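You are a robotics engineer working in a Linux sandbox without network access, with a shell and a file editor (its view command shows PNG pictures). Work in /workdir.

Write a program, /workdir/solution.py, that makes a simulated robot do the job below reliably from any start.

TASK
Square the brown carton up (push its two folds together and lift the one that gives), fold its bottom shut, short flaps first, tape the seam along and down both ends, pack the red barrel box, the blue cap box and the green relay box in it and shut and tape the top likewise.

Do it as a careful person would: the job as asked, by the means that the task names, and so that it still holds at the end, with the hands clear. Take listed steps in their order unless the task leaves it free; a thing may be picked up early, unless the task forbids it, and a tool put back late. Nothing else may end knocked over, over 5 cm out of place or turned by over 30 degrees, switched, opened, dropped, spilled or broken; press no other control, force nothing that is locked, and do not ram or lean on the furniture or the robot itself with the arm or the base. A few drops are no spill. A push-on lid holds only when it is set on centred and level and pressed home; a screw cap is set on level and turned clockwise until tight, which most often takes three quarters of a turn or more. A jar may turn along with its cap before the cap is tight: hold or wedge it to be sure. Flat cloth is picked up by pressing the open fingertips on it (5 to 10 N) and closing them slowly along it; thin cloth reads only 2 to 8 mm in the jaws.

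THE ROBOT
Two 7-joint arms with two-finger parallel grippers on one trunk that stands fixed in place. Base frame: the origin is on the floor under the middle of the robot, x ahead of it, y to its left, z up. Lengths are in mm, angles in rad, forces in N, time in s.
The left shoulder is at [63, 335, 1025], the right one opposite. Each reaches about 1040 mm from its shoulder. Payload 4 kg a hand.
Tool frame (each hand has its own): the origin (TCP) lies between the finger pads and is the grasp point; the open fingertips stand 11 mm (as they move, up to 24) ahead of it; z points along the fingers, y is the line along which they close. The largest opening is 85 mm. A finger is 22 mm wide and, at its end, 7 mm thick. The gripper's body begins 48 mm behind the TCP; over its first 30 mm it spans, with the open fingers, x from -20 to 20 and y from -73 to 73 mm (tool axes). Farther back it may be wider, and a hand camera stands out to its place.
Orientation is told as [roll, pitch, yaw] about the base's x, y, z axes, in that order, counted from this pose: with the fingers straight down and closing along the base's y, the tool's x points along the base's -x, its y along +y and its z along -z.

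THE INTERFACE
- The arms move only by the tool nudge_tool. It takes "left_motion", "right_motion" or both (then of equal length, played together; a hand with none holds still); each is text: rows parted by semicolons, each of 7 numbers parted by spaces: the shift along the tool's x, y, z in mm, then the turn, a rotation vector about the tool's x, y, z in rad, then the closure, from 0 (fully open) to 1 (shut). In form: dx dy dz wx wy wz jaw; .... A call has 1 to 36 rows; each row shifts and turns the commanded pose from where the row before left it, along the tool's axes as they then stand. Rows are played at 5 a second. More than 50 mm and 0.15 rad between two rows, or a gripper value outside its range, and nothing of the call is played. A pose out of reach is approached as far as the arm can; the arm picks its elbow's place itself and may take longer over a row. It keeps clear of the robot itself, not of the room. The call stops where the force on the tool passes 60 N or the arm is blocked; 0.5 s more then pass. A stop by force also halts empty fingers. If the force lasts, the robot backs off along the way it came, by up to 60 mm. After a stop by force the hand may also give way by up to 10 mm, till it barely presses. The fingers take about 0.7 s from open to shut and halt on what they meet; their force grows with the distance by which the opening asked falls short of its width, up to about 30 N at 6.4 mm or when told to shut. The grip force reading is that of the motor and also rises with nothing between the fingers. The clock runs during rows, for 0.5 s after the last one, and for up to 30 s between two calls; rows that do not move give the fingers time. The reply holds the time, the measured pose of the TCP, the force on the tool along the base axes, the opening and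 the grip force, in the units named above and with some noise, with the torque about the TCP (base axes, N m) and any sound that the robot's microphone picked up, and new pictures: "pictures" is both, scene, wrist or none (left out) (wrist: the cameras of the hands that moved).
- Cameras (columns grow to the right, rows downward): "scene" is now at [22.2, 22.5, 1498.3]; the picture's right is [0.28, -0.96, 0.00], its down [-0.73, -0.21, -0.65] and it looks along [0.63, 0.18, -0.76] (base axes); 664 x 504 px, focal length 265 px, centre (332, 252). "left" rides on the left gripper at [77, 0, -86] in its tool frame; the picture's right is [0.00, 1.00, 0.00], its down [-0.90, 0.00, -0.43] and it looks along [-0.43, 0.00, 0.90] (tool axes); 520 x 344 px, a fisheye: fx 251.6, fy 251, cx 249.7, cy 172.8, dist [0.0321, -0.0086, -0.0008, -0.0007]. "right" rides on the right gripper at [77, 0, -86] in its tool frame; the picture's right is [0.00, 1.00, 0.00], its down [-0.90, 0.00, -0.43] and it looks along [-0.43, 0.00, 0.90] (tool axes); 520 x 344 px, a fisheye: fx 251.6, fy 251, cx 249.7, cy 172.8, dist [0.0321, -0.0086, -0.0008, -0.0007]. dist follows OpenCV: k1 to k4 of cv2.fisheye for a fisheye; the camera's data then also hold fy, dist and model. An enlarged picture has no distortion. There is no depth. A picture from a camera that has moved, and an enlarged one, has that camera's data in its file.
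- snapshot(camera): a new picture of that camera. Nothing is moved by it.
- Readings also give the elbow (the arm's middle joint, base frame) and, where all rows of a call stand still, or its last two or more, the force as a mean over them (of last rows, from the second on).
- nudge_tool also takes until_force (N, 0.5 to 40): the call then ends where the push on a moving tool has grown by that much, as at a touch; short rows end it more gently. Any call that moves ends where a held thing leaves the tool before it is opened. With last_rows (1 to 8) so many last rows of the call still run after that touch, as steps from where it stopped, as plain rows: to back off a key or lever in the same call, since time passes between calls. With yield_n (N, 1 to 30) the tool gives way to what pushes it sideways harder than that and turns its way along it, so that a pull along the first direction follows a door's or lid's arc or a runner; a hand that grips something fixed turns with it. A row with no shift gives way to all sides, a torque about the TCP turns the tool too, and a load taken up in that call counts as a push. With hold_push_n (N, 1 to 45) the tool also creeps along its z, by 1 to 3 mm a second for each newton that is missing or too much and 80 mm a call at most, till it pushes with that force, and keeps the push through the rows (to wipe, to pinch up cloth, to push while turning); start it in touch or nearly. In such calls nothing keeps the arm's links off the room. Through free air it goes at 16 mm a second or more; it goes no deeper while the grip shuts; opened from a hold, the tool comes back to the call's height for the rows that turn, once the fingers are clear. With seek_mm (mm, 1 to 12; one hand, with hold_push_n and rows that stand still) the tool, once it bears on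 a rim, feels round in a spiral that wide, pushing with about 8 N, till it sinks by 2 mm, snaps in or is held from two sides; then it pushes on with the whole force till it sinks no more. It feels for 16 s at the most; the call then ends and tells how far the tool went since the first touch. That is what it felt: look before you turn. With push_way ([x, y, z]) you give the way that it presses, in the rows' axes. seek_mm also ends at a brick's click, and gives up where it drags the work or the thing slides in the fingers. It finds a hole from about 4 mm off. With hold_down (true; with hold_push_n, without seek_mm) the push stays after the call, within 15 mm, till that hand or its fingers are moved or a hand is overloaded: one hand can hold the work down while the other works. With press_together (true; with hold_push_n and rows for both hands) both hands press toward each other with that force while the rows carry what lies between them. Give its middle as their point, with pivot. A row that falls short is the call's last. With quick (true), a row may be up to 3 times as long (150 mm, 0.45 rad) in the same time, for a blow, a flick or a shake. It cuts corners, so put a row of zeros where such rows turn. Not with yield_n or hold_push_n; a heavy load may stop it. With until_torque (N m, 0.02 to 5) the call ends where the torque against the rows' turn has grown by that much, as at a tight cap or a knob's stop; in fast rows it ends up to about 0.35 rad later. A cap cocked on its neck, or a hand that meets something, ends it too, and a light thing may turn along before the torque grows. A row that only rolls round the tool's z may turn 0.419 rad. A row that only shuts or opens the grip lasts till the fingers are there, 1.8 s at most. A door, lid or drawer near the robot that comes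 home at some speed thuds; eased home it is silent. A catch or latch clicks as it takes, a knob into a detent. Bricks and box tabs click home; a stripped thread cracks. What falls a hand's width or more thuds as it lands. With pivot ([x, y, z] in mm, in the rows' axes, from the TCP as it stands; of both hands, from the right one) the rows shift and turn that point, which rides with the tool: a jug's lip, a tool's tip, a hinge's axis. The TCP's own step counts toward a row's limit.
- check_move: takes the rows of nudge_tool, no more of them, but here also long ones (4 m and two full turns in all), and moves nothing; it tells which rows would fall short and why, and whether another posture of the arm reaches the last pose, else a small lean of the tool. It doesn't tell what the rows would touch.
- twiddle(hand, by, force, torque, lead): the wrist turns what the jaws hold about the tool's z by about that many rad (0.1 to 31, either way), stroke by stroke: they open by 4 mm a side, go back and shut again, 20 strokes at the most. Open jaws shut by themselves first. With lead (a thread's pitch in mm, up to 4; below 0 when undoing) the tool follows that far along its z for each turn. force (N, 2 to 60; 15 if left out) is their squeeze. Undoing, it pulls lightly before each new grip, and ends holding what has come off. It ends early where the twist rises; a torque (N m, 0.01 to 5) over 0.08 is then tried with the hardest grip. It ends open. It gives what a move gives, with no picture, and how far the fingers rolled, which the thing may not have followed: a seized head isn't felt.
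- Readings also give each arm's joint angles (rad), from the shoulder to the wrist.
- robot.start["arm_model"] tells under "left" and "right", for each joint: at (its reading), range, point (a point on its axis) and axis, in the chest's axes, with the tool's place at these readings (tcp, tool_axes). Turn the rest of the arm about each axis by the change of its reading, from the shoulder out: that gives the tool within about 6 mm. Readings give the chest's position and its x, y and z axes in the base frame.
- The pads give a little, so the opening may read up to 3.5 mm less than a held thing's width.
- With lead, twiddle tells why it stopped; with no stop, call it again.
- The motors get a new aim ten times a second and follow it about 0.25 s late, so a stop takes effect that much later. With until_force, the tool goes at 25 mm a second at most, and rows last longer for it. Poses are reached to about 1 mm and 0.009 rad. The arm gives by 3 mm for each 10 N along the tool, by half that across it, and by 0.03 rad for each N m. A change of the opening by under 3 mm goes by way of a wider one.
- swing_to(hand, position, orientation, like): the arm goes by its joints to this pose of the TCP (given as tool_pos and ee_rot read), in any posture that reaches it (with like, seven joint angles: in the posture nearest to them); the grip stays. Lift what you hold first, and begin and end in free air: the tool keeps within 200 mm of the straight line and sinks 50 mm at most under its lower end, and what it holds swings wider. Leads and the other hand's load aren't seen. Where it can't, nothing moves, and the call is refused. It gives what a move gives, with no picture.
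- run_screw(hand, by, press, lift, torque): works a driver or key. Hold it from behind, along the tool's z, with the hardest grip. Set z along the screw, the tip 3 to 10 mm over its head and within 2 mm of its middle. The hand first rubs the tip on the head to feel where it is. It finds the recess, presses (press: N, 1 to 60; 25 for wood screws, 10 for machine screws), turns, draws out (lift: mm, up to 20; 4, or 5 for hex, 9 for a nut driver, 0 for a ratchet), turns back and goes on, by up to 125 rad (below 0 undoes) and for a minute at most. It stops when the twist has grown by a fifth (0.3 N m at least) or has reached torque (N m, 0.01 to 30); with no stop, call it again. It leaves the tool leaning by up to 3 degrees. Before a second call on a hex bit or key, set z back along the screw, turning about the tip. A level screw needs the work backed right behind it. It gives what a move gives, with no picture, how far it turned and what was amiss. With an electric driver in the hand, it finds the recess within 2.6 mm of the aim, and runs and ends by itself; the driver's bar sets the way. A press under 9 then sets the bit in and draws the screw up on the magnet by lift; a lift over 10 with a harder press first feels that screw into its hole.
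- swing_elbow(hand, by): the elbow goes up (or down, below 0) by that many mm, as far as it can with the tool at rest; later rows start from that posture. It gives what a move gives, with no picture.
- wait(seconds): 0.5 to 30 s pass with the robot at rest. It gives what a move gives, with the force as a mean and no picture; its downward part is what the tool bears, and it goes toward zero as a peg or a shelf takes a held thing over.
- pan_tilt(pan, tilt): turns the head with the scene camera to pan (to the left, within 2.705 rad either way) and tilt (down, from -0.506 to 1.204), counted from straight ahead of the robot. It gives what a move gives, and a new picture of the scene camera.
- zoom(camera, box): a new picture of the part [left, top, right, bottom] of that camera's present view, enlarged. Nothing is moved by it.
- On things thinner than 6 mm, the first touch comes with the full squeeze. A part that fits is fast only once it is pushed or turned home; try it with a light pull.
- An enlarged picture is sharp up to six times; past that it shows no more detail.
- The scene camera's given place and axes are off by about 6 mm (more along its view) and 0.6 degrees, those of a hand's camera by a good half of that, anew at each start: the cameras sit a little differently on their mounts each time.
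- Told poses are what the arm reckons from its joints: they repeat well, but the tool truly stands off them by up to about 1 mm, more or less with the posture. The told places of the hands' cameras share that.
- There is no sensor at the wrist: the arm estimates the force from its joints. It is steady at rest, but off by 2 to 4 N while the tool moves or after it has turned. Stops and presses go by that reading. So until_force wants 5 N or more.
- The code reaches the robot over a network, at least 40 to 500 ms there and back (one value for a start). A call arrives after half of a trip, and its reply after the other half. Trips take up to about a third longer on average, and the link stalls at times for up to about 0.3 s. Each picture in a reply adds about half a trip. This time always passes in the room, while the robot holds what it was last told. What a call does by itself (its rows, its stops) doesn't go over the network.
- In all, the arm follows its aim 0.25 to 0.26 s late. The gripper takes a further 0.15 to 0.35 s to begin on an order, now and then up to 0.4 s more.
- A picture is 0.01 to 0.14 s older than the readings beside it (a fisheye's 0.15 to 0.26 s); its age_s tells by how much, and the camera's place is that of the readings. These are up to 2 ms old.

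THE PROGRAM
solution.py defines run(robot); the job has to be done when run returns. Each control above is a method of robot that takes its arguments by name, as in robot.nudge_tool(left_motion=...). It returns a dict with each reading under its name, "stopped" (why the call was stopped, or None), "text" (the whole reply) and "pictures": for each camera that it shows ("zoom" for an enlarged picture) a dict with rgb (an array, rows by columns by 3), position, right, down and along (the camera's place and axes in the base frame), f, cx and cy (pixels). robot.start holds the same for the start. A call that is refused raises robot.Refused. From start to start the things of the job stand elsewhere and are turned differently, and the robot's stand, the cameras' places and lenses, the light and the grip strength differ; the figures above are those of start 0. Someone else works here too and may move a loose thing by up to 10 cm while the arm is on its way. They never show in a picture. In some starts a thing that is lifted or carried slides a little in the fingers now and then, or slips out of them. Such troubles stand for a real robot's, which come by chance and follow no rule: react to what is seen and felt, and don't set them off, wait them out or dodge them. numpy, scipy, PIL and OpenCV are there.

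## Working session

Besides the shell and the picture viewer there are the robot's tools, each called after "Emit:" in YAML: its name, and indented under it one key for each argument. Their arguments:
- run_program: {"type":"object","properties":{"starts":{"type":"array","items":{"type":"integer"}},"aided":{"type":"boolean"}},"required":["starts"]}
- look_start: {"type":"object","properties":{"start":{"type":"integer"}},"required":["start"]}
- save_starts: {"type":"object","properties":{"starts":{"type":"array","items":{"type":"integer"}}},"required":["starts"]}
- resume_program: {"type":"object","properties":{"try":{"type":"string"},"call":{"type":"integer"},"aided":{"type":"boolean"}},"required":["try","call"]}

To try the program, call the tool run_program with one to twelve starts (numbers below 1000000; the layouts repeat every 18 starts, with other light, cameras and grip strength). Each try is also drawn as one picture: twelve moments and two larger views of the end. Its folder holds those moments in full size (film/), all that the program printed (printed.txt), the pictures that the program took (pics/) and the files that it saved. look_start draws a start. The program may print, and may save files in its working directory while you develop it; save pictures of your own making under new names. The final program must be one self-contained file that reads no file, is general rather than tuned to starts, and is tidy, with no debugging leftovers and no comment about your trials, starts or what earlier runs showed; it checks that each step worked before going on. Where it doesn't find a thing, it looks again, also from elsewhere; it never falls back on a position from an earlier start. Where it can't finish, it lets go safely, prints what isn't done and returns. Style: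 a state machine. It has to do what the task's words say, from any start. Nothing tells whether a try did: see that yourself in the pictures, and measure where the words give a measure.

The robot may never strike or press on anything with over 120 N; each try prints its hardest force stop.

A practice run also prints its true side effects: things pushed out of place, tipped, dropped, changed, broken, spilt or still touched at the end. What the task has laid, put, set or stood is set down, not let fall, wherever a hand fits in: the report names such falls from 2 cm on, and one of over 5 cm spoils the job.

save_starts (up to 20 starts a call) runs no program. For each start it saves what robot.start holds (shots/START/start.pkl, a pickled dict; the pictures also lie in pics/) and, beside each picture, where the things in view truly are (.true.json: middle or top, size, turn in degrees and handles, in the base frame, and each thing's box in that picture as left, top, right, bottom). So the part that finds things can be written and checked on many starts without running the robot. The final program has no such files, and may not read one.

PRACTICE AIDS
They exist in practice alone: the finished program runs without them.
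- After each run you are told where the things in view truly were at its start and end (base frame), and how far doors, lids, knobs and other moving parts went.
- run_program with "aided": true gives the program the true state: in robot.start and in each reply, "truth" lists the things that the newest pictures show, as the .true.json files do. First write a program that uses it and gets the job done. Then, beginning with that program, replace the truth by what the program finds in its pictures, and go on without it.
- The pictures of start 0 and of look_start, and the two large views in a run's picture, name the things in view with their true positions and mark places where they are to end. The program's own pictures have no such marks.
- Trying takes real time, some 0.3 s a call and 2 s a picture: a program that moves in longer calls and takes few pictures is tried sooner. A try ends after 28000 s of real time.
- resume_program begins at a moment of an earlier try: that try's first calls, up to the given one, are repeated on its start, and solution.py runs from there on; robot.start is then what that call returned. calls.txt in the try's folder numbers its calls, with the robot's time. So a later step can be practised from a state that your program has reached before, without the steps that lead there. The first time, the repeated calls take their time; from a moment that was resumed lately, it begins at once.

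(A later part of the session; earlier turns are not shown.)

Emit:
run_program:
  starts: [204,206,207,210,211,214,200,201,209,212,213,205]
  aided: true

```text
start 204: the program ran to its end; ended at 1209 s after 488 calls; force stops 0; side effects: none; picture: runs/062_start204/film.png
truly, at the start (base frame, mm): brown carton middle [587.0, 12.0, 742.0], turned -73.0 degrees; red barrel box middle [417.0, 188.0, 755.0], turned -97.0 degrees; brown carton inside top [547.0, -1.0, 818.0], turned -73.0 degrees; blue cap box middle [542.0, 264.0, 758.0], turned 111.0 degrees; green relay box middle [701.0, 217.0, 756.0], turned 92.0 degrees; brown carton back bottom flap middle [549.0, -157.0, 751.0], turned to 0.0 degrees (shut 90.0, open 0.0); brown carton back wall middle [632.0, -131.0, 751.0], turned to 178.0 degrees (shut 90.0, open 0.0); brown carton front bottom flap middle [504.0, -14.0, 742.0], turned to 0.0 degrees (shut 90.0, open 0.0); brown carton left bottom flap middle [498.0, 21.0, 748.0], turned to 0.0 degrees (shut 90.0, open 0.0); red tape gun middle [559.0, -381.0, 769.0], turned 10.0 degrees; brown carton back top flap middle [714.0, -106.0, 751.0], turned to 0.0 degrees (shut 90.0, open 0.0); brown carton left wall middle [576.0, 45.0, 748.0], turned to 2.0 degrees (shut 90.0, open 0.0); brown carton front top flap middle [669.0, 38.0, 742.0], turned to 0.0 degrees (shut 90.0, open 0.0); brown carton left top flap middle [655.0, 70.0, 748.0], turned to 0.0 degrees (shut 90.0, open 0.0); leaflet middle [880.0, -8.0, 873.0], turned -82.0 degrees
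truly, at the end (base frame, mm): brown carton middle [463.0, -9.0, 790.0], turned 7.0 degrees; red barrel box middle [395.0, -94.0, 762.0], turned 100.0 degrees; brown carton inside top [473.0, -86.0, 748.0], turned 7.0 degrees; blue cap box middle [552.0, -70.0, 765.0], turned -82.0 degrees; green relay box middle [473.0, -87.0, 760.0], turned -81.0 degrees; brown carton back top flap middle [477.0, -124.0, 838.0], turned to 90.2 degrees (shut 90.0, open 0.0); red tape gun middle [561.0, -379.0, 769.0], turned 10.0 degrees; brown carton back wall middle [482.0, -162.0, 790.0], turned to 89.8 degrees (shut 90.0, open 0.0); brown carton left top flap middle [400.0, -95.0, 834.0], turned to 90.0 degrees (shut 90.0, open 0.0); brown carton right top flap middle [546.0, -76.0, 834.0], turned to 90.0 degrees (shut 90.0, open 0.0); brown carton front top flap middle [468.0, -47.0, 838.0], turned to 90.3 degrees (shut 90.0, open 0.0); brown carton left wall middle [362.0, -100.0, 790.0], turned to 90.2 degrees (shut 90.0, open 0.0); brown carton back bottom flap middle [477.0, -124.0, 742.0], turned to 90.0 degrees (shut 90.0, open 0.0); brown carton left bottom flap middle [400.0, -95.0, 745.0], turned to 89.7 degrees (shut 90.0, open 0.0); brown carton right wall middle [583.0, -71.0, 790.0], turned to 90.2 degrees (shut 90.0, open 0.0); wide-bore barrel middle [550.0, -610.0, 752.0], turned -90.0 degrees
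truly, parts that move: brown carton back bottom flap turns from 90 (shut) to 0 (open) degrees: 0 at the start, -0.3 to 90.4 on the way, 90 at the end; brown carton back wall turns from 90 (shut) to 0 (open) degrees: 178 at the start, 45 to 178 on the way, 89.8 at the end; brown carton front bottom flap turns from 90 (shut) to 0 (open) degrees: 0 at the start, -0.1 to 90.4 on the way, 90 at the end; brown carton left bottom flap turns from 90 (shut) to 0 (open) degrees: 0 at the start, -0.3 to 146.9 on the way, 89.7 at the end; brown carton back top flap turns from 90 (shut) to 0 (open) degrees: 0 at the start, -1.6 to 90.3 on the way, 90.2 at the end; brown carton left wall turns from 90 (shut) to 0 (open) degrees: 2 at the start, 2 to 135 on the way, 90.2 at the end; brown carton front top flap turns from 90 (shut) to 0 (open) degrees: 0 at the start, -1.9 to 90.3 on the way, 90.3 at the end; brown carton left top flap turns from 90 (shut) to 0 (open) degrees: 0 at the start, 0 to 125.7 on the way, 90 at the end

start 206: the program ran to its end; ended at 1200 s after 484 calls; force stops 0; side effects: none; picture: runs/062_start206/film.png
truly, at the start (base frame, mm): red barrel box middle [365.0, 296.0, 755.0], turned 135.0 degrees; brown carton inside top [488.0, 69.0, 818.0], turned -117.0 degrees; blue cap box middle [455.0, 422.0, 758.0], turned -97.0 degrees; green relay box middle [561.0, 238.0, 756.0], turned 43.0 degrees; brown carton back wall middle [457.0, -84.0, 751.0], turned to 178.0 degrees (shut 90.0, open 0.0); brown carton back bottom flap middle [380.0, -44.0, 751.0], turned to 0.0 degrees (shut 90.0, open 0.0); brown carton back top flap middle [534.0, -123.0, 751.0], turned to 0.0 degrees (shut 90.0, open 0.0); brown carton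 front bottom flap middle [449.0, 89.0, 742.0], turned to 0.0 degrees (shut 90.0, open 0.0); brown carton left wall middle [542.0, 81.0, 748.0], turned to 2.0 degrees (shut 90.0, open 0.0); brown carton front top flap middle [602.0, 10.0, 742.0], turned to 0.0 degrees (shut 90.0, open 0.0); brown carton left bottom flap middle [468.0, 118.0, 748.0], turned to 0.0 degrees (shut 90.0, open 0.0); brown carton left top flap middle [615.0, 43.0, 748.0], turned to 0.0 degrees (shut 90.0, open 0.0); red tape gun middle [509.0, -331.0, 769.0], turned 10.0 degrees; leaflet middle [804.0, 118.0, 873.0], turned -82.0 degrees
truly, at the end (base frame, mm): brown carton middle [405.0, 29.0, 790.0], turned 14.0 degrees; red barrel box middle [348.0, -63.0, 762.0], turned 106.0 degrees; brown carton inside top [424.0, -46.0, 748.0], turned 14.0 degrees; blue cap box middle [501.0, -25.0, 765.0], turned 103.0 degrees; green relay box middle [425.0, -46.0, 760.0], turned -76.0 degrees; red tape gun middle [510.0, -329.0, 769.0], turned 10.0 degrees; brown carton back top flap middle [434.0, -83.0, 838.0], turned to 90.2 degrees (shut 90.0, open 0.0); brown carton back wall middle [444.0, -120.0, 790.0], turned to 90.4 degrees (shut 90.0, open 0.0); brown carton left top flap middle [353.0, -64.0, 834.0], turned to 90.0 degrees (shut 90.0, open 0.0); wide-bore barrel middle [500.0, -560.0, 752.0], turned -90.0 degrees; brown carton right top flap middle [496.0, -28.0, 834.0], turned to 90.0 degrees (shut 90.0, open 0.0); brown carton left wall middle [316.0, -74.0, 790.0], turned to 89.6 degrees (shut 90.0, open 0.0); brown carton front top flap middle [414.0, -8.0, 838.0], turned to 90.3 degrees (shut 90.0, open 0.0); brown carton back bottom flap middle [434.0, -83.0, 742.0], turned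 to 90.1 degrees (shut 90.0, open 0.0); wide-bore barrel middle [430.0, -630.0, 752.0], turned -10.0 degrees
truly, parts that move: brown carton back wall turns from 90 (shut) to 0 (open) degrees: 178 at the start, 45 to 178 on the way, 90.4 at the end; brown carton back bottom flap turns from 90 (shut) to 0 (open) degrees: 0 at the start, 0 to 90.4 on the way, 90.1 at the end; brown carton back top flap turns from 90 (shut) to 0 (open) degrees: 0 at the start, -1.5 to 90.3 on the way, 90.2 at the end; brown carton front bottom flap turns from 90 (shut) to 0 (open) degrees: 0 at the start, -0.1 to 90.5 on the way, 90.1 at the end; brown carton left wall turns from 90 (shut) to 0 (open) degrees: 2 at the start, 2 to 135 on the way, 89.6 at the end; brown carton front top flap turns from 90 (shut) to 0 (open) degrees: 0 at the start, -2.7 to 90.3 on the way, 90.3 at the end; brown carton left bottom flap turns from 90 (shut) to 0 (open) degrees: 0 at the start, -0.2 to 150.4 on the way, 89.8 at the end; brown carton left top flap turns from 90 (shut) to 0 (open) degrees: 0 at the start, 0 to 127.3 on the way, 90 at the end

start 207: the program ran to its end; ended at 1477 s after 614 calls; force stops 0; side effects: none; picture: runs/062_start207/film.png
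truly, at the start (base frame, mm): brown carton middle [551.0, 53.0, 742.0], turned -79.0 degrees; red barrel box middle [478.0, 290.0, 755.0], turned 69.0 degrees; brown carton inside top [510.0, 45.0, 818.0], turned -79.0 degrees; blue cap box middle [631.0, 294.0, 758.0], turned 142.0 degrees; green relay box middle [708.0, 152.0, 756.0], turned 85.0 degrees; brown carton back bottom flap middle [495.0, -110.0, 751.0], turned to 0.0 degrees (shut 90.0, open 0.0); brown carton back wall middle [579.0, -94.0, 751.0], turned to 178.0 degrees (shut 90.0, open 0.0); brown carton front bottom flap middle [466.0, 37.0, 742.0], turned to 0.0 degrees (shut 90.0, open 0.0); brown carton left bottom flap middle [464.0, 72.0, 748.0], turned to 0.0 degrees (shut 90.0, open 0.0); brown carton left wall middle [545.0, 88.0, 748.0], turned to 2.0 degrees (shut 90.0, open 0.0); brown carton back top flap middle [664.0, -78.0, 751.0], turned to 0.0 degrees (shut 90.0, open 0.0); brown carton front top flap middle [636.0, 70.0, 742.0], turned to 0.0 degrees (shut 90.0, open 0.0); brown carton left top flap middle [626.0, 103.0, 748.0], turned to 0.0 degrees (shut 90.0, open 0.0)
truly, at the end (base frame, mm): brown carton middle [468.0, -10.0, 790.0], turned 6.0 degrees; red barrel box middle [398.0, -93.0, 762.0], turned -82.0 degrees; brown carton inside top [477.0, -87.0, 748.0], turned 6.0 degrees; blue cap box middle [555.0, -76.0, 765.0], turned 96.0 degrees; green relay box middle [476.0, -88.0, 760.0], turned -84.0 degrees; brown carton back top flap middle [481.0, -125.0, 838.0], turned to 90.0 degrees (shut 90.0, open 0.0); brown carton back wall middle [485.0, -163.0, 790.0], turned to 90.0 degrees (shut 90.0, open 0.0); brown carton left top flap middle [404.0, -95.0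, 834.0], turned to 90.0 degrees (shut 90.0, open 0.0); red tape gun middle [565.0, -425.0, 769.0], turned 10.0 degrees; brown carton right top flap middle [550.0, -78.0, 834.0], turned to 90.0 degrees (shut 90.0, open 0.0); brown carton front top flap middle [473.0, -48.0, 838.0], turned to 90.3 degrees (shut 90.0, open 0.0); brown carton left wall middle [366.0, -99.0, 790.0], turned to 90.0 degrees (shut 90.0, open 0.0); brown carton back bottom flap middle [481.0, -125.0, 742.0], turned to 90.0 degrees (shut 90.0, open 0.0); brown carton left bottom flap middle [404.0, -95.0, 745.0], turned to 89.7 degrees (shut 90.0, open 0.0); brown carton right wall middle [588.0, -74.0, 790.0], turned to 90.0 degrees (shut 90.0, open 0.0)
truly, parts that move: brown carton back bottom flap turns from 90 (shut) to 0 (open) degrees: 0 at the start, -0.2 to 90.7 on the way, 90 at the end; brown carton back wall turns from 90 (shut) to 0 (open) degrees: 178 at the start, 45 to 178 on the way, 90 at the end; brown carton front bottom flap turns from 90 (shut) to 0 (open) degrees: 0 at the start, 0 to 90.7 on the way, 90.1 at the end; brown carton left bottom flap turns from 90 (shut) to 0 (open) degrees: 0 at the start, -0.1 to 143.8 on the way, 89.7 at the end; brown carton left wall turns from 90 (shut) to 0 (open) degrees: 2 at the start, 2 to 135 on the way, 90 at the end; brown carton back top flap turns from 90 (shut) to 0 (open) degrees: 0 at the start, -1.4 to 90.5 on the way, 90 at the end; brown carton front top flap turns from 90 (shut) to 0 (open) degrees: 0 at the start, -1.9 to 90.9 on the way, 90.3 at the end; brown carton left top flap turns from 90 (shut) to 0 (open) degrees: 0 at the start, 0 to 127.1 on the way, 90 at the end

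start 210: the program ran to its end; ended at 1185 s after 479 calls; force stops 0; side effects: none; picture: runs/062_start210/film.png
truly, at the start (base frame, mm): brown carton middle [543.0, -37.0, 742.0], turned -82.0 degrees; red barrel box middle [487.0, 283.0, 755.0], turned 91.0 degrees; brown carton inside top [502.0, -43.0, 818.0], turned -82.0 degrees; blue cap box middle [634.0, 300.0, 758.0], turned -160.0 degrees; green relay box middle [591.0, 153.0, 756.0], turned -147.0 degrees; brown carton front bottom flap middle [458.0, -49.0, 742.0], turned to 0.0 degrees (shut 90.0, open 0.0); brown carton left bottom flap middle [457.0, -13.0, 748.0], turned to 0.0 degrees (shut 90.0, open 0.0); brown carton back bottom flap middle [478.0, -197.0, 751.0], turned to 0.0 degrees (shut 90.0, open 0.0); brown carton left wall middle [539.0, -3.0, 748.0], turned to 2.0 degrees (shut 90.0, open 0.0); brown carton back wall middle [563.0, -186.0, 751.0], turned to 178.0 degrees (shut 90.0, open 0.0); brown carton left top flap middle [620.0, 8.0, 748.0], turned to 0.0 degrees (shut 90.0, open 0.0); brown carton front top flap middle [629.0, -26.0, 742.0], turned to 0.0 degrees (shut 90.0, open 0.0); brown carton back top flap middle [649.0, -174.0, 751.0], turned to 0.0 degrees (shut 90.0, open 0.0); red tape gun middle [559.0, -431.0, 769.0], turned 10.0 degrees
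truly, at the end (base frame, mm): brown carton middle [463.0, -6.0, 790.0], turned 7.0 degrees; red barrel box middle [394.0, -90.0, 762.0], turned -81.0 degrees; brown carton inside top [472.0, -82.0, 748.0], turned 7.0 degrees; blue cap box middle [551.0, -73.0, 765.0], turned 96.0 degrees; green relay box middle [472.0, -82.0, 760.0], turned 97.0 degrees; brown carton back top flap middle [476.0, -121.0, 838.0], turned to 90.2 degrees (shut 90.0, open 0.0); brown carton back wall middle [480.0, -159.0, 790.0], turned to 89.8 degrees (shut 90.0, open 0.0); brown carton left top flap middle [399.0, -91.0, 834.0], turned to 90.0 degrees (shut 90.0, open 0.0); red tape gun middle [565.0, -428.0, 769.0], turned 10.0 degrees; brown carton right top flap middle [545.0, -74.0, 834.0], turned to 90.0 degrees (shut 90.0, open 0.0); brown carton front top flap middle [468.0, -44.0, 838.0], turned to 90.3 degrees (shut 90.0, open 0.0); brown carton left wall middle [361.0, -96.0, 790.0], turned to 90.2 degrees (shut 90.0, open 0.0); brown carton back bottom flap middle [476.0, -121.0, 742.0], turned to 90.0 degrees (shut 90.0, open 0.0); brown carton left bottom flap middle [399.0, -91.0, 745.0], turned to 89.7 degrees (shut 90.0, open 0.0); brown carton right wall middle [583.0, -70.0, 790.0], turned to 90.2 degrees (shut 90.0, open 0.0)
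truly, parts that move: brown carton front bottom flap turns from 90 (shut) to 0 (open) degrees: 0 at the start, -0.1 to 90.5 on the way, 90.1 at the end; brown carton left bottom flap turns from 90 (shut) to 0 (open) degrees: 0 at the start, 0 to 151.7 on the way, 89.7 at the end; brown carton back bottom flap turns from 90 (shut) to 0 (open) degrees: 0 at the start, 0 to 90.4 on the way, 90 at the end; brown carton left wall turns from 90 (shut) to 0 (open) degrees: 2 at the start, 2 to 135 on the way, 90.2 at the end; brown carton back wall turns from 90 (shut) to 0 (open) degrees: 178 at the start, 45 to 178 on the way, 89.8 at the end; brown carton left top flap turns from 90 (shut) to 0 (open) degrees: 0 at the start, 0 to 127.1 on the way, 90 at the end; brown carton front top flap turns from 90 (shut) to 0 (open) degrees: 0 at the start, -2.5 to 90.3 on the way, 90.3 at the end; brown carton back top flap turns from 90 (shut) to 0 (open) degrees: 0 at the start, -1.2 to 90.3 on the way, 90.2 at the end

start 211: the program ran to its end; ended at 1156 s after 473 calls; force stops 0; side effects: none; picture: runs/062_start211/film.png
truly, at the start (base frame, mm): brown carton middle [537.0, -40.0, 742.0], turned -83.0 degrees; red barrel box middle [618.0, 138.0, 755.0], turned 4.0 degrees; brown carton inside top [495.0, -45.0, 818.0], turned -83.0 degrees; blue cap box middle [691.0, 259.0, 758.0], turned 36.0 degrees; green relay box middle [572.0, 396.0, 756.0], turned 120.0 degrees; brown carton back wall middle [557.0, -189.0, 751.0], turned to 178.0 degrees (shut 90.0, open 0.0); brown carton back bottom flap middle [471.0, -200.0, 751.0], turned to 0.0 degrees (shut 90.0, open 0.0); brown carton back top flap middle [642.0, -177.0, 751.0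], turned to 0.0 degrees (shut 90.0, open 0.0); brown carton front bottom flap middle [452.0, -51.0, 742.0], turned to 0.0 degrees (shut 90.0, open 0.0); brown carton left bottom flap middle [451.0, -16.0, 748.0], turned to 0.0 degrees (shut 90.0, open 0.0); brown carton left wall middle [533.0, -5.0, 748.0], turned to 2.0 degrees (shut 90.0, open 0.0); red tape gun middle [559.0, -381.0, 769.0], turned 10.0 degrees; brown carton front top flap middle [623.0, -29.0, 742.0], turned to 0.0 degrees (shut 90.0, open 0.0); brown carton left top flap middle [614.0, 6.0, 748.0], turned to 0.0 degrees (shut 90.0, open 0.0); leaflet middle [867.0, -10.0, 873.0], turned -92.0 degrees
truly, at the end (base frame, mm): brown carton middle [465.0, -7.0, 790.0], turned 7.0 degrees; red barrel box middle [395.0, -94.0, 762.0], turned -82.0 degrees; brown carton inside top [473.0, -84.0, 748.0], turned 7.0 degrees; blue cap box middle [552.0, -76.0, 765.0], turned -86.0 degrees; green relay box middle [473.0, -80.0, 760.0], turned -84.0 degrees; brown carton back top flap middle [478.0, -122.0, 838.0], turned to 90.2 degrees (shut 90.0, open 0.0); red tape gun middle [559.0, -379.0, 769.0], turned 11.0 degrees; brown carton back wall middle [482.0, -160.0, 790.0], turned to 90.2 degrees (shut 90.0, open 0.0); brown carton left top flap middle [400.0, -92.0, 834.0], turned to 90.0 degrees (shut 90.0, open 0.0); brown carton right top flap middle [547.0, -75.0, 834.0], turned to 90.0 degrees (shut 90.0, open 0.0); brown carton front top flap middle [469.0, -45.0, 838.0], turned to 90.3 degrees (shut 90.0, open 0.0); brown carton left wall middle [362.0, -97.0, 790.0], turned to 89.8 degrees (shut 90.0, open 0.0); brown carton back bottom flap middle [478.0, -122.0, 742.0], turned to 90.0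 degrees (shut 90.0, open 0.0); brown carton left bottom flap middle [400.0, -92.0, 745.0], turned to 89.7 degrees (shut 90.0, open 0.0); brown carton right wall middle [585.0, -71.0, 790.0], turned to 89.8 degrees (shut 90.0, open 0.0); wide-bore barrel middle [550.0, -610.0, 752.0], turned -90.0 degrees
truly, parts that move: brown carton back wall turns from 90 (shut) to 0 (open) degrees: 178 at the start, 45 to 178 on the way, 90.2 at the end; brown carton back bottom flap turns from 90 (shut) to 0 (open) degrees: 0 at the start, 0 to 90.4 on the way, 90 at the end; brown carton back top flap turns from 90 (shut) to 0 (open) degrees: 0 at the start, -0.3 to 90.3 on the way, 90.2 at the end; brown carton front bottom flap turns from 90 (shut) to 0 (open) degrees: 0 at the start, 0 to 90.4 on the way, 90 at the end; brown carton left bottom flap turns from 90 (shut) to 0 (open) degrees: 0 at the start, 0 to 140.9 on the way, 89.7 at the end; brown carton left wall turns from 90 (shut) to 0 (open) degrees: 2 at the start, 2 to 135 on the way, 89.8 at the end; brown carton front top flap turns from 90 (shut) to 0 (open) degrees: 0 at the start, -1.8 to 90.3 on the way, 90.3 at the end; brown carton left top flap turns from 90 (shut) to 0 (open) degrees: 0 at the start, 0 to 126.3 on the way, 90 at the end

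start 214: the program ran to its end; ended at 1224 s after 513 calls; force stops 0; side effects: none; picture: runs/062_start214/film.png
truly, at the start (base frame, mm): brown carton middle [531.0, 34.0, 742.0], turned -111.0 degrees; red barrel box middle [466.0, 266.0, 755.0], turned 100.0 degrees; brown carton inside top [492.0, 49.0, 818.0], turned -111.0 degrees; blue cap box middle [579.0, 229.0, 758.0], turned -95.0 degrees; green relay box middle [692.0, 207.0, 756.0], turned -34.0 degrees; brown carton back top flap middle [558.0, -137.0, 751.0], turned to 0.0 degrees (shut 90.0, open 0.0); brown carton back wall middle [478.0, -106.0, 751.0], turned to 178.0 degrees (shut 90.0, open 0.0); brown carton back bottom flap middle [397.0, -75.0, 751.0], turned to 0.0 degrees (shut 90.0, open 0.0); brown carton front top flap middle [612.0, 3.0, 742.0], turned to 0.0 degrees (shut 90.0, open 0.0); brown carton left top flap middle [621.0, 37.0, 748.0], turned to 0.0 degrees (shut 90.0, open 0.0); brown carton left wall middle [544.0, 67.0, 748.0], turned to 2.0 degrees (shut 90.0, open 0.0); brown carton front bottom flap middle [451.0, 65.0, 742.0], turned to 0.0 degrees (shut 90.0, open 0.0); brown carton left bottom flap middle [467.0, 97.0, 748.0], turned to 0.0 degrees (shut 90.0, open 0.0); leaflet middle [862.0, -48.0, 873.0], turned -87.0 degrees; red tape gun middle [559.0, -431.0, 769.0], turned 10.0 degrees
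truly, at the end (base frame, mm): brown carton middle [468.0, -11.0, 790.0], turned 8.0 degrees; red barrel box middle [398.0, -94.0, 762.0], turned -81.0 degrees; brown carton inside top [479.0, -87.0, 748.0], turned 8.0 degrees; blue cap box middle [555.0, -74.0, 765.0], turned 97.0 degrees; green relay box middle [477.0, -86.0, 760.0], turned -82.0 degrees; brown carton back top flap middle [479.0, -126.0, 838.0], turned to 90.2 degrees (shut 90.0, open 0.0); brown carton back wall middle [484.0, -164.0, 790.0], turned to 88.0 degrees (shut 90.0, open 0.0); brown carton left top flap middle [403.0, -99.0, 834.0], turned to 90.0 degrees (shut 90.0, open 0.0); red tape gun middle [562.0, -429.0, 769.0], turned 10.0 degrees; brown carton right top flap middle [549.0, -76.0, 834.0], turned to 90.0 degrees (shut 90.0, open 0.0); brown carton left wall middle [365.0, -103.0, 790.0], turned to 92.0 degrees (shut 90.0, open 0.0); brown carton front top flap middle [473.0, -49.0, 838.0], turned to 90.3 degrees (shut 90.0, open 0.0); brown carton back bottom flap middle [479.0, -126.0, 742.0], turned to 90.0 degrees (shut 90.0, open 0.0); brown carton left bottom flap middle [403.0, -99.0, 745.0], turned to 89.7 degrees (shut 90.0, open 0.0); brown carton right wall middle [587.0, -72.0, 790.0], turned to 92.0 degrees (shut 90.0, open 0.0)
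truly, parts that move: brown carton back top flap turns from 90 (shut) to 0 (open) degrees: 0 at the start, -1.1 to 90.3 on the way, 90.2 at the end; brown carton back wall turns from 90 (shut) to 0 (open) degrees: 178 at the start, 45 to 178 on the way, 88 at the end; brown carton back bottom flap turns from 90 (shut) to 0 (open) degrees: 0 at the start, -0.3 to 90.4 on the way, 90 at the end; brown carton front top flap turns from 90 (shut) to 0 (open) degrees: 0 at the start, -2.5 to 90.3 on the way, 90.3 at the end; brown carton left top flap turns from 90 (shut) to 0 (open) degrees: 0 at the start, 0 to 126.3 on the way, 90 at the end; brown carton left wall turns from 90 (shut) to 0 (open) degrees: 2 at the start, 2 to 135 on the way, 92 at the end; brown carton front bottom flap turns from 90 (shut) to 0 (open) degrees: 0 at the start, -0.2 to 90.4 on the way, 90 at the end; brown carton left bottom flap turns from 90 (shut) to 0 (open) degrees: 0 at the start, -0.2 to 151.4 on the way, 89.7 at the end

start 200: the program ran to its end; ended at 1169 s after 472 calls; force stops 0; side effects: none; picture: runs/062_start200/film.png
truly, at the start (base frame, mm): brown carton middle [609.0, 67.0, 742.0], turned -91.0 degrees; red barrel box middle [492.0, 369.0, 755.0], turned 170.0 degrees; brown carton inside top [566.0, 67.0, 818.0], turned -91.0 degrees; blue cap box middle [788.0, 323.0, 758.0], turned -32.0 degrees; green relay box middle [647.0, 330.0, 756.0], turned 145.0 degrees; brown carton back bottom flap middle [521.0, -83.0, 751.0], turned to 0.0 degrees (shut 90.0, open 0.0); brown carton back wall middle [607.0, -83.0, 751.0], turned to 178.0 degrees (shut 90.0, open 0.0); brown carton front bottom flap middle [522.0, 67.0, 742.0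], turned to 0.0 degrees (shut 90.0, open 0.0); brown carton left bottom flap middle [526.0, 102.0, 748.0], turned to 0.0 degrees (shut 90.0, open 0.0); brown carton left wall middle [609.0, 102.0, 748.0], turned to 2.0 degrees (shut 90.0, open 0.0); brown carton back top flap middle [694.0, -84.0, 751.0], turned to 0.0 degrees (shut 90.0, open 0.0); brown carton front top flap middle [695.0, 66.0, 742.0], turned to 0.0 degrees (shut 90.0, open 0.0); brown carton left top flap middle [691.0, 101.0, 748.0], turned to 0.0 degrees (shut 90.0, open 0.0); red tape gun middle [609.0, -331.0, 769.0], turned 10.0 degrees
truly, at the end (base frame, mm): brown carton middle [520.0, 34.0, 790.0], turned -1.0 degrees; red barrel box middle [442.0, -41.0, 762.0], turned 91.0 degrees; brown carton inside top [519.0, -43.0, 748.0], turned -1.0 degrees; blue cap box middle [600.0, -45.0, 765.0], turned -93.0 degrees; green relay box middle [520.0, -44.0, 760.0], turned 90.0 degrees; brown carton back top flap middle [522.0, -81.0, 838.0], turned to 90.2 degrees (shut 90.0, open 0.0); red tape gun middle [612.0, -330.0, 769.0], turned 10.0 degrees; brown carton back wall middle [521.0, -120.0, 790.0], turned to 91.9 degrees (shut 90.0, open 0.0); brown carton left top flap middle [447.0, -40.0, 834.0], turned to 90.0 degrees (shut 90.0, open 0.0); brown carton right top flap middle [594.0, -46.0, 834.0], turned to 90.0 degrees (shut 90.0, open 0.0); brown carton left wall middle [409.0, -40.0, 790.0], turned to 88.1 degrees (shut 90.0, open 0.0); wide-bore barrel middle [600.0, -560.0, 752.0], turned -90.0 degrees; brown carton front top flap middle [519.0, -4.0, 838.0], turned to 90.3 degrees (shut 90.0, open 0.0); brown carton back bottom flap middle [522.0, -81.0, 742.0], turned to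 90.0 degrees (shut 90.0, open 0.0)
truly, parts that move: brown carton back bottom flap turns from 90 (shut) to 0 (open) degrees: 0 at the start, -0.4 to 90.4 on the way, 90 at the end; brown carton back wall turns from 90 (shut) to 0 (open) degrees: 178 at the start, 45 to 178 on the way, 91.9 at the end; brown carton front bottom flap turns from 90 (shut) to 0 (open) degrees: 0 at the start, 0 to 90.5 on the way, 90 at the end; brown carton left bottom flap turns from 90 (shut) to 0 (open) degrees: 0 at the start, -0.1 to 146.2 on the way, 89.7 at the end; brown carton left wall turns from 90 (shut) to 0 (open) degrees: 2 at the start, 2 to 135 on the way, 88.1 at the end; brown carton back top flap turns from 90 (shut) to 0 (open) degrees: 0 at the start, -0.8 to 90.3 on the way, 90.2 at the end; brown carton front top flap turns from 90 (shut) to 0 (open) degrees: 0 at the start, -2.6 to 90.3 on the way, 90.3 at the end; brown carton left top flap turns from 90 (shut) to 0 (open) degrees: 0 at the start, 0 to 125.6 on the way, 90 at the end

start 201: the program ran to its end; ended at 1149 s after 480 calls; force stops 0; side effects: none; picture: runs/062_start201/film.png
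truly, at the start (base frame, mm): brown carton middle [538.0, 5.0, 742.0], turned -93.0 degrees; red barrel box middle [413.0, 304.0, 755.0], turned -98.0 degrees; brown carton inside top [496.0, 7.0, 818.0], turned -93.0 degrees; blue cap box middle [616.0, 315.0, 758.0], turned 71.0 degrees; green relay box middle [580.0, 183.0, 756.0], turned -177.0 degrees; brown carton front bottom flap middle [452.0, 9.0, 742.0], turned to 0.0 degrees (shut 90.0, open 0.0); brown carton back bottom flap middle [444.0, -141.0, 751.0], turned to 0.0 degrees (shut 90.0, open 0.0); brown carton left bottom flap middle [457.0, 44.0, 748.0], turned to 0.0 degrees (shut 90.0, open 0.0); brown carton left wall middle [540.0, 40.0, 748.0], turned to 2.0 degrees (shut 90.0, open 0.0); brown carton back wall middle [530.0, -145.0, 751.0], turned to 178.0 degrees (shut 90.0, open 0.0); brown carton left top flap middle [622.0, 36.0, 748.0], turned to 0.0 degrees (shut 90.0, open 0.0); brown carton front top flap middle [624.0, 1.0, 742.0], turned to 0.0 degrees (shut 90.0, open 0.0); brown carton back top flap middle [617.0, -149.0, 751.0], turned to 0.0 degrees (shut 90.0, open 0.0)
truly, at the end (base frame, mm): brown carton middle [466.0, -9.0, 790.0], turned 7.0 degrees; red barrel box middle [397.0, -94.0, 762.0], turned 100.0 degrees; brown carton inside top [475.0, -85.0, 748.0], turned 7.0 degrees; blue cap box middle [554.0, -74.0, 765.0], turned -83.0 degrees; green relay box middle [475.0, -87.0, 760.0], turned 99.0 degrees; brown carton back top flap middle [477.0, -124.0, 838.0], turned to 90.2 degrees (shut 90.0, open 0.0); brown carton back wall middle [482.0, -162.0, 790.0], turned to 89.0 degrees (shut 90.0, open 0.0); brown carton left top flap middle [401.0, -96.0,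 834.0], turned to 90.0 degrees (shut 90.0, open 0.0); red tape gun middle [561.0, -428.0, 769.0], turned 10.0 degrees; brown carton right top flap middle [547.0, -76.0, 834.0], turned to 90.0 degrees (shut 90.0, open 0.0); brown carton front top flap middle [471.0, -47.0, 838.0], turned to 90.3 degrees (shut 90.0, open 0.0); brown carton left wall middle [363.0, -100.0, 790.0], turned to 91.0 degrees (shut 90.0, open 0.0); brown carton back bottom flap middle [477.0, -124.0, 742.0], turned to 90.0 degrees (shut 90.0, open 0.0); brown carton left bottom flap middle [401.0, -96.0, 745.0], turned to 89.7 degrees (shut 90.0, open 0.0); brown carton right wall middle [585.0, -72.0, 790.0], turned to 91.0 degrees (shut 90.0, open 0.0)
truly, parts that move: brown carton front bottom flap turns from 90 (shut) to 0 (open) degrees: 0 at the start, -0.3 to 90.4 on the way, 90 at the end; brown carton back bottom flap turns from 90 (shut) to 0 (open) degrees: 0 at the start, -0.5 to 90.4 on the way, 90 at the end; brown carton left bottom flap turns from 90 (shut) to 0 (open) degrees: 0 at the start, -0.1 to 149.6 on the way, 89.7 at the end; brown carton left wall turns from 90 (shut) to 0 (open) degrees: 2 at the start, 2 to 135 on the way, 91 at the end; brown carton back wall turns from 90 (shut) to 0 (open) degrees: 178 at the start, 45 to 178 on the way, 89 at the end; brown carton left top flap turns from 90 (shut) to 0 (open) degrees: 0 at the start, 0 to 127.1 on the way, 90 at the end; brown carton front top flap turns from 90 (shut) to 0 (open) degrees: 0 at the start, -2.1 to 90.3 on the way, 90.3 at the end; brown carton back top flap turns from 90 (shut) to 0 (open) degrees: 0 at the start, -1.5 to 90.3 on the way, 90.2 at the end

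start 209: the program ran to its end; ended at 1248 s after 503 calls; force stops 0; side effects: none; picture: runs/062_start209/film.png
truly, at the start (base frame, mm): brown carton middle [575.0, 83.0, 742.0], turned -88.0 degrees; red barrel box middle [414.0, 363.0, 755.0], turned 124.0 degrees; brown carton inside top [533.0, 82.0, 818.0], turned -88.0 degrees; blue cap box middle [538.0, 273.0, 758.0], turned -45.0 degrees; green relay box middle [631.0, 391.0, 756.0], turned 80.0 degrees; brown carton back bottom flap middle [493.0, -69.0, 751.0], turned to 0.0 degrees (shut 90.0, open 0.0); brown carton back wall middle [580.0, -67.0, 751.0], turned to 178.0 degrees (shut 90.0, open 0.0); brown carton back top flap middle [666.0, -64.0, 751.0], turned to 0.0 degrees (shut 90.0, open 0.0); brown carton front bottom flap middle [489.0, 81.0, 742.0], turned to 0.0 degrees (shut 90.0, open 0.0); red tape gun middle [559.0, -331.0, 769.0], turned 10.0 degrees; brown carton left bottom flap middle [492.0, 116.0, 748.0], turned to 0.0 degrees (shut 90.0, open 0.0); brown carton left wall middle [574.0, 118.0, 748.0], turned to 2.0 degrees (shut 90.0, open 0.0); brown carton front top flap middle [662.0, 86.0, 742.0], turned to 0.0 degrees (shut 90.0, open 0.0); brown carton left top flap middle [657.0, 121.0, 748.0], turned to 0.0 degrees (shut 90.0, open 0.0); leaflet middle [864.0, -57.0, 873.0], turned -87.0 degrees
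truly, at the end (base frame, mm): brown carton middle [465.0, 33.0, 790.0], turned 6.0 degrees; red barrel box middle [393.0, -48.0, 762.0], turned -83.0 degrees; brown carton inside top [473.0, -43.0, 748.0], turned 6.0 degrees; blue cap box middle [550.0, -32.0, 765.0], turned -86.0 degrees; green relay box middle [471.0, -43.0, 760.0], turned -84.0 degrees; red tape gun middle [562.0, -331.0, 769.0], turned 9.0 degrees; brown carton back top flap middle [477.0, -82.0, 838.0], turned to 90.2 degrees (shut 90.0, open 0.0); brown carton back wall middle [481.0, -120.0, 790.0], turned to 90.1 degrees (shut 90.0, open 0.0); brown carton left top flap middle [399.0, -51.0, 834.0], turned to 90.0 degrees (shut 90.0, open 0.0); wide-bore barrel middle [550.0, -560.0, 752.0], turned -90.0 degrees; brown carton right top flap middle [546.0, -36.0, 834.0], turned to 90.0 degrees (shut 90.0, open 0.0); brown carton left wall middle [361.0, -55.0, 790.0], turned to 89.9 degrees (shut 90.0, open 0.0); brown carton front top flap middle [469.0, -5.0, 838.0], turned to 90.3 degrees (shut 90.0, open 0.0); brown carton back bottom flap middle [477.0, -82.0, 742.0], turned to 90.0 degrees (shut 90.0, open 0.0); wide-bore barrel middle [480.0, -630.0, 752.0], turned -10.0 degrees
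truly, parts that move: brown carton back bottom flap turns from 90 (shut) to 0 (open) degrees: 0 at the start, 0 to 90.4 on the way, 90 at the end; brown carton back wall turns from 90 (shut) to 0 (open) degrees: 178 at the start, 45 to 178 on the way, 90.1 at the end; brown carton back top flap turns from 90 (shut) to 0 (open) degrees: 0 at the start, -0.7 to 90.3 on the way, 90.2 at the end; brown carton front bottom flap turns from 90 (shut) to 0 (open) degrees: 0 at the start, -0.4 to 90.4 on the way, 90 at the end; brown carton left bottom flap turns from 90 (shut) to 0 (open) degrees: 0 at the start, -0.1 to 150.8 on the way, 89.7 at the end; brown carton left wall turns from 90 (shut) to 0 (open) degrees: 2 at the start, 2 to 135 on the way, 89.9 at the end; brown carton front top flap turns from 90 (shut) to 0 (open) degrees: 0 at the start, -2.4 to 90.3 on the way, 90.3 at the end; brown carton left top flap turns from 90 (shut) to 0 (open) degrees: 0 at the start, 0 to 126.2 on the way, 90 at the end

start 212: the program ran to its end; ended at 1332 s after 509 calls; force stops 0; side effects: none; picture: runs/062_start212/film.png
truly, at the start (base frame, mm): brown carton middle [458.0, -50.0, 742.0], turned -99.0 degrees; red barrel box middle [501.0, 179.0, 755.0], turned 8.0 degrees; brown carton inside top [417.0, -44.0, 818.0], turned -99.0 degrees; blue cap box middle [470.0, 330.0, 758.0], turned 57.0 degrees; green relay box middle [652.0, 196.0, 756.0], turned 164.0 degrees; brown carton back wall middle [435.0, -198.0, 751.0], turned to 178.0 degrees (shut 90.0, open 0.0); brown carton back bottom flap middle [350.0, -185.0, 751.0], turned to 0.0 degrees (shut 90.0, open 0.0); brown carton back top flap middle [520.0, -212.0, 751.0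], turned to 0.0 degrees (shut 90.0, open 0.0); brown carton left wall middle [464.0, -16.0, 748.0], turned to 2.0 degrees (shut 90.0, open 0.0); brown carton front bottom flap middle [373.0, -37.0, 742.0], turned to 0.0 degrees (shut 90.0, open 0.0); brown carton front top flap middle [544.0, -64.0, 742.0], turned to 0.0 degrees (shut 90.0, open 0.0); brown carton left bottom flap middle [383.0, -3.0, 748.0], turned to 0.0 degrees (shut 90.0, open 0.0); brown carton left top flap middle [545.0, -29.0, 748.0], turned to 0.0 degrees (shut 90.0, open 0.0); leaflet middle [772.0, -105.0, 873.0], turned -86.0 degrees; red tape gun middle [459.0, -431.0, 769.0], turned 10.0 degrees
truly, at the end (base frame, mm): brown carton middle [346.0, -14.0, 790.0], turned 23.0 degrees; red barrel box middle [303.0, -116.0, 762.0], turned -65.0 degrees; brown carton inside top [376.0, -85.0, 748.0], turned 23.0 degrees; blue cap box middle [448.0, -54.0, 765.0], turned -68.0 degrees; green relay box middle [376.0, -85.0, 760.0], turned 114.0 degrees; red tape gun middle [462.0, -428.0, 769.0], turned 11.0 degrees; brown carton back top flap middle [389.0, -122.0, 838.0], turned to 90.2 degrees (shut 90.0, open 0.0); brown carton back wall middle [404.0, -157.0, 790.0], turned to 89.3 degrees (shut 90.0, open 0.0); brown carton left top flap middle [307.0, -115.0, 834.0], turned to 90.1 degrees (shut 90.0, open 0.0); brown carton right top flap middle [442.0, -56.0, 834.0], turned to 90.1 degrees (shut 90.0, open 0.0); brown carton front top flap middle [361.0, -50.0, 838.0], turned to 90.4 degrees (shut 90.0, open 0.0); brown carton left wall middle [272.0, -129.0, 790.0], turned to 90.7 degrees (shut 90.0, open 0.0); brown carton back bottom flap middle [389.0, -122.0, 742.0], turned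 to 90.1 degrees (shut 90.0, open 0.0); brown carton right wall middle [478.0, -42.0, 790.0], turned to 90.7 degrees (shut 90.0, open 0.0); brown carton left bottom flap middle [307.0, -115.0, 745.0], turned to 89.8 degrees (shut 90.0, open 0.0)
truly, parts that move: brown carton back wall turns from 90 (shut) to 0 (open) degrees: 178 at the start, 45 to 178 on the way, 89.3 at the end; brown carton back bottom flap turns from 90 (shut) to 0 (open) degrees: 0 at the start, 0 to 90.6 on the way, 90.1 at the end; brown carton back top flap turns from 90 (shut) to 0 (open) degrees: 0 at the start, -1.5 to 90.3 on the way, 90.2 at the end; brown carton left wall turns from 90 (shut) to 0 (open) degrees: 2 at the start, 2 to 135 on the way, 90.7 at the end; brown carton front bottom flap turns from 90 (shut) to 0 (open) degrees: 0 at the start, 0 to 90.7 on the way, 90.1 at the end; brown carton front top flap turns from 90 (shut) to 0 (open) degrees: 0 at the start, -2.9 to 90.4 on the way, 90.4 at the end; brown carton left bottom flap turns from 90 (shut) to 0 (open) degrees: 0 at the start, 0 to 146.6 on the way, 89.8 at the end; brown carton left top flap turns from 90 (shut) to 0 (open) degrees: 0 at the start, 0 to 127.2 on the way, 90.1 at the end

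start 213: the program ran to its end; ended at 1133 s after 481 calls; force stops 0; side effects: none; picture: runs/062_start213/film.png
truly, at the start (base frame, mm): brown carton middle [580.0, 37.0, 742.0], turned -104.0 degrees; red barrel box middle [504.0, 275.0, 755.0], turned -138.0 degrees; brown carton inside top [539.0, 47.0, 818.0], turned -104.0 degrees; blue cap box middle [727.0, 192.0, 758.0], turned -81.0 degrees; green relay box middle [621.0, 336.0, 756.0], turned 100.0 degrees; brown carton back bottom flap middle [460.0, -87.0, 751.0], turned to 0.0 degrees (shut 90.0, open 0.0); brown carton back wall middle [543.0, -108.0, 751.0], turned to 178.0 degrees (shut 90.0, open 0.0); brown carton front bottom flap middle [496.0, 58.0, 742.0], turned to 0.0 degrees (shut 90.0, open 0.0); brown carton left bottom flap middle [509.0, 91.0, 748.0], turned to 0.0 degrees (shut 90.0, open 0.0); brown carton back top flap middle [627.0, -130.0, 751.0], turned to 0.0 degrees (shut 90.0, open 0.0); brown carton left wall middle [589.0, 71.0, 748.0], turned to 2.0 degrees (shut 90.0, open 0.0); brown carton front top flap middle [664.0, 16.0, 742.0], turned to 0.0 degrees (shut 90.0, open 0.0); brown carton left top flap middle [669.0, 51.0, 748.0], turned to 0.0 degrees (shut 90.0, open 0.0)
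truly, at the end (base frame, mm): brown carton middle [463.0, -12.0, 790.0], turned 7.0 degrees; red barrel box middle [395.0, -97.0, 762.0], turned 99.0 degrees; brown carton inside top [473.0, -88.0, 748.0], turned 7.0 degrees; blue cap box middle [552.0, -75.0, 765.0], turned 97.0 degrees; green relay box middle [472.0, -86.0, 760.0], turned -82.0 degrees; brown carton back top flap middle [475.0, -127.0, 838.0], turned to 90.2 degrees (shut 90.0, open 0.0); brown carton back wall middle [480.0, -165.0, 790.0], turned to 88.9 degrees (shut 90.0, open 0.0); brown carton left top flap middle [399.0, -98.0, 834.0], turned to 90.0 degrees (shut 90.0, open 0.0); red tape gun middle [561.0, -429.0, 769.0], turned 9.0 degrees; brown carton right top flap middle [545.0, -78.0, 834.0], turned to 90.0 degrees (shut 90.0, open 0.0); brown carton front top flap middle [468.0, -50.0, 838.0], turned to 90.3 degrees (shut 90.0, open 0.0); brown carton left wall middle [361.0, -103.0, 790.0], turned to 91.1 degrees (shut 90.0, open 0.0); brown carton back bottom flap middle [475.0, -127.0, 742.0], turned to 90.1 degrees (shut 90.0, open 0.0); brown carton left bottom flap middle [399.0, -98.0, 745.0], turned to 89.8 degrees (shut 90.0, open 0.0); brown carton right wall middle [582.0, -74.0, 790.0], turned to 91.1 degrees (shut 90.0, open 0.0)
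truly, parts that move: brown carton back bottom flap turns from 90 (shut) to 0 (open) degrees: 0 at the start, -0.1 to 90.5 on the way, 90.1 at the end; brown carton back wall turns from 90 (shut) to 0 (open) degrees: 178 at the start, 45 to 178 on the way, 88.9 at the end; brown carton front bottom flap turns from 90 (shut) to 0 (open) degrees: 0 at the start, 0 to 90.5 on the way, 90.1 at the end; brown carton left bottom flap turns from 90 (shut) to 0 (open) degrees: 0 at the start, -0.2 to 154.2 on the way, 89.8 at the end; brown carton back top flap turns from 90 (shut) to 0 (open) degrees: 0 at the start, -0.8 to 90.3 on the way, 90.2 at the end; brown carton left wall turns from 90 (shut) to 0 (open) degrees: 2 at the start, 2 to 135 on the way, 91.1 at the end; brown carton front top flap turns from 90 (shut) to 0 (open) degrees: 0 at the start, -2.1 to 90.3 on the way, 90.3 at the end; brown carton left top flap turns from 90 (shut) to 0 (open) degrees: 0 at the start, 0 to 126.4 on the way, 90 at the end

start 205: the program ran to its end; ended at 1329 s after 495 calls; force stops 0; side effects: none; picture: runs/062_start205/film.png
truly, at the start (base frame, mm): brown carton middle [490.0, -67.0, 742.0], turned -98.0 degrees; red barrel box middle [333.0, 208.0, 755.0], turned 59.0 degrees; brown carton inside top [448.0, -62.0, 818.0], turned -98.0 degrees; blue cap box middle [597.0, 112.0, 758.0], turned -18.0 degrees; green relay box middle [452.0, 252.0, 756.0], turned -124.0 degrees; brown carton back wall middle [469.0, -216.0, 751.0], turned to 178.0 degrees (shut 90.0, open 0.0); brown carton back top flap middle [555.0, -228.0, 751.0], turned to 0.0 degrees (shut 90.0, open 0.0); brown carton front top flap middle [575.0, -79.0,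 742.0], turned to 0.0 degrees (shut 90.0, open 0.0); brown carton back bottom flap middle [384.0, -204.0, 751.0], turned to 0.0 degrees (shut 90.0, open 0.0); brown carton left wall middle [494.0, -33.0, 748.0], turned to 2.0 degrees (shut 90.0, open 0.0); brown carton left top flap middle [576.0, -44.0, 748.0], turned to 0.0 degrees (shut 90.0, open 0.0); brown carton front bottom flap middle [404.0, -56.0, 742.0], turned to 0.0 degrees (shut 90.0, open 0.0); brown carton left bottom flap middle [413.0, -22.0, 748.0], turned to 0.0 degrees (shut 90.0, open 0.0); leaflet middle [791.0, -39.0, 873.0], turned -85.0 degrees; red tape gun middle [459.0, -431.0, 769.0], turned 10.0 degrees
truly, at the end (base frame, mm): brown carton middle [347.0, -14.0, 790.0], turned 22.0 degrees; red barrel box middle [302.0, -113.0, 762.0], turned -66.0 degrees; brown carton inside top [375.0, -85.0, 748.0], turned 22.0 degrees; blue cap box middle [449.0, -54.0, 765.0], turned -69.0 degrees; green relay box middle [374.0, -83.0, 760.0], turned 112.0 degrees; red tape gun middle [459.0, -430.0, 769.0], turned 11.0 degrees; brown carton back top flap middle [390.0, -121.0, 838.0], turned to 90.2 degrees (shut 90.0, open 0.0); brown carton back wall middle [404.0, -157.0, 790.0], turned to 90.0 degrees (shut 90.0, open 0.0); brown carton left top flap middle [307.0, -113.0, 834.0], turned to 90.0 degrees (shut 90.0, open 0.0); brown carton right top flap middle [444.0, -58.0, 834.0], turned to 90.0 degrees (shut 90.0, open 0.0); brown carton front top flap middle [361.0, -49.0, 838.0], turned to 90.3 degrees (shut 90.0, open 0.0); brown carton left wall middle [272.0, -127.0, 790.0], turned to 90.0 degrees (shut 90.0, open 0.0); brown carton back bottom flap middle [390.0, -121.0, 742.0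], turned to 90.1 degrees (shut 90.0, open 0.0); brown carton right wall middle [479.0, -44.0, 790.0], turned to 90.0 degrees (shut 90.0, open 0.0); brown carton left bottom flap middle [307.0, -113.0, 745.0], turned to 89.8 degrees (shut 90.0, open 0.0)
truly, parts that move: brown carton back wall turns from 90 (shut) to 0 (open) degrees: 178 at the start, 45 to 178 on the way, 90 at the end; brown carton back top flap turns from 90 (shut) to 0 (open) degrees: 0 at the start, -0.8 to 90.3 on the way, 90.2 at the end; brown carton front top flap turns from 90 (shut) to 0 (open) degrees: 0 at the start, -2.2 to 90.3 on the way, 90.3 at the end; brown carton back bottom flap turns from 90 (shut) to 0 (open) degrees: 0 at the start, -0.1 to 90.4 on the way, 90.1 at the end; brown carton left wall turns from 90 (shut) to 0 (open) degrees: 2 at the start, 2 to 135 on the way, 90 at the end; brown carton left top flap turns from 90 (shut) to 0 (open) degrees: 0 at the start, 0 to 128 on the way, 90 at the end; brown carton front bottom flap turns from 90 (shut) to 0 (open) degrees: 0 at the start, 0 to 90.6 on the way, 90.1 at the end; brown carton left bottom flap turns from 90 (shut) to 0 (open) degrees: 0 at the start, -0.1 to 142 on the way, 89.8 at the end
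```

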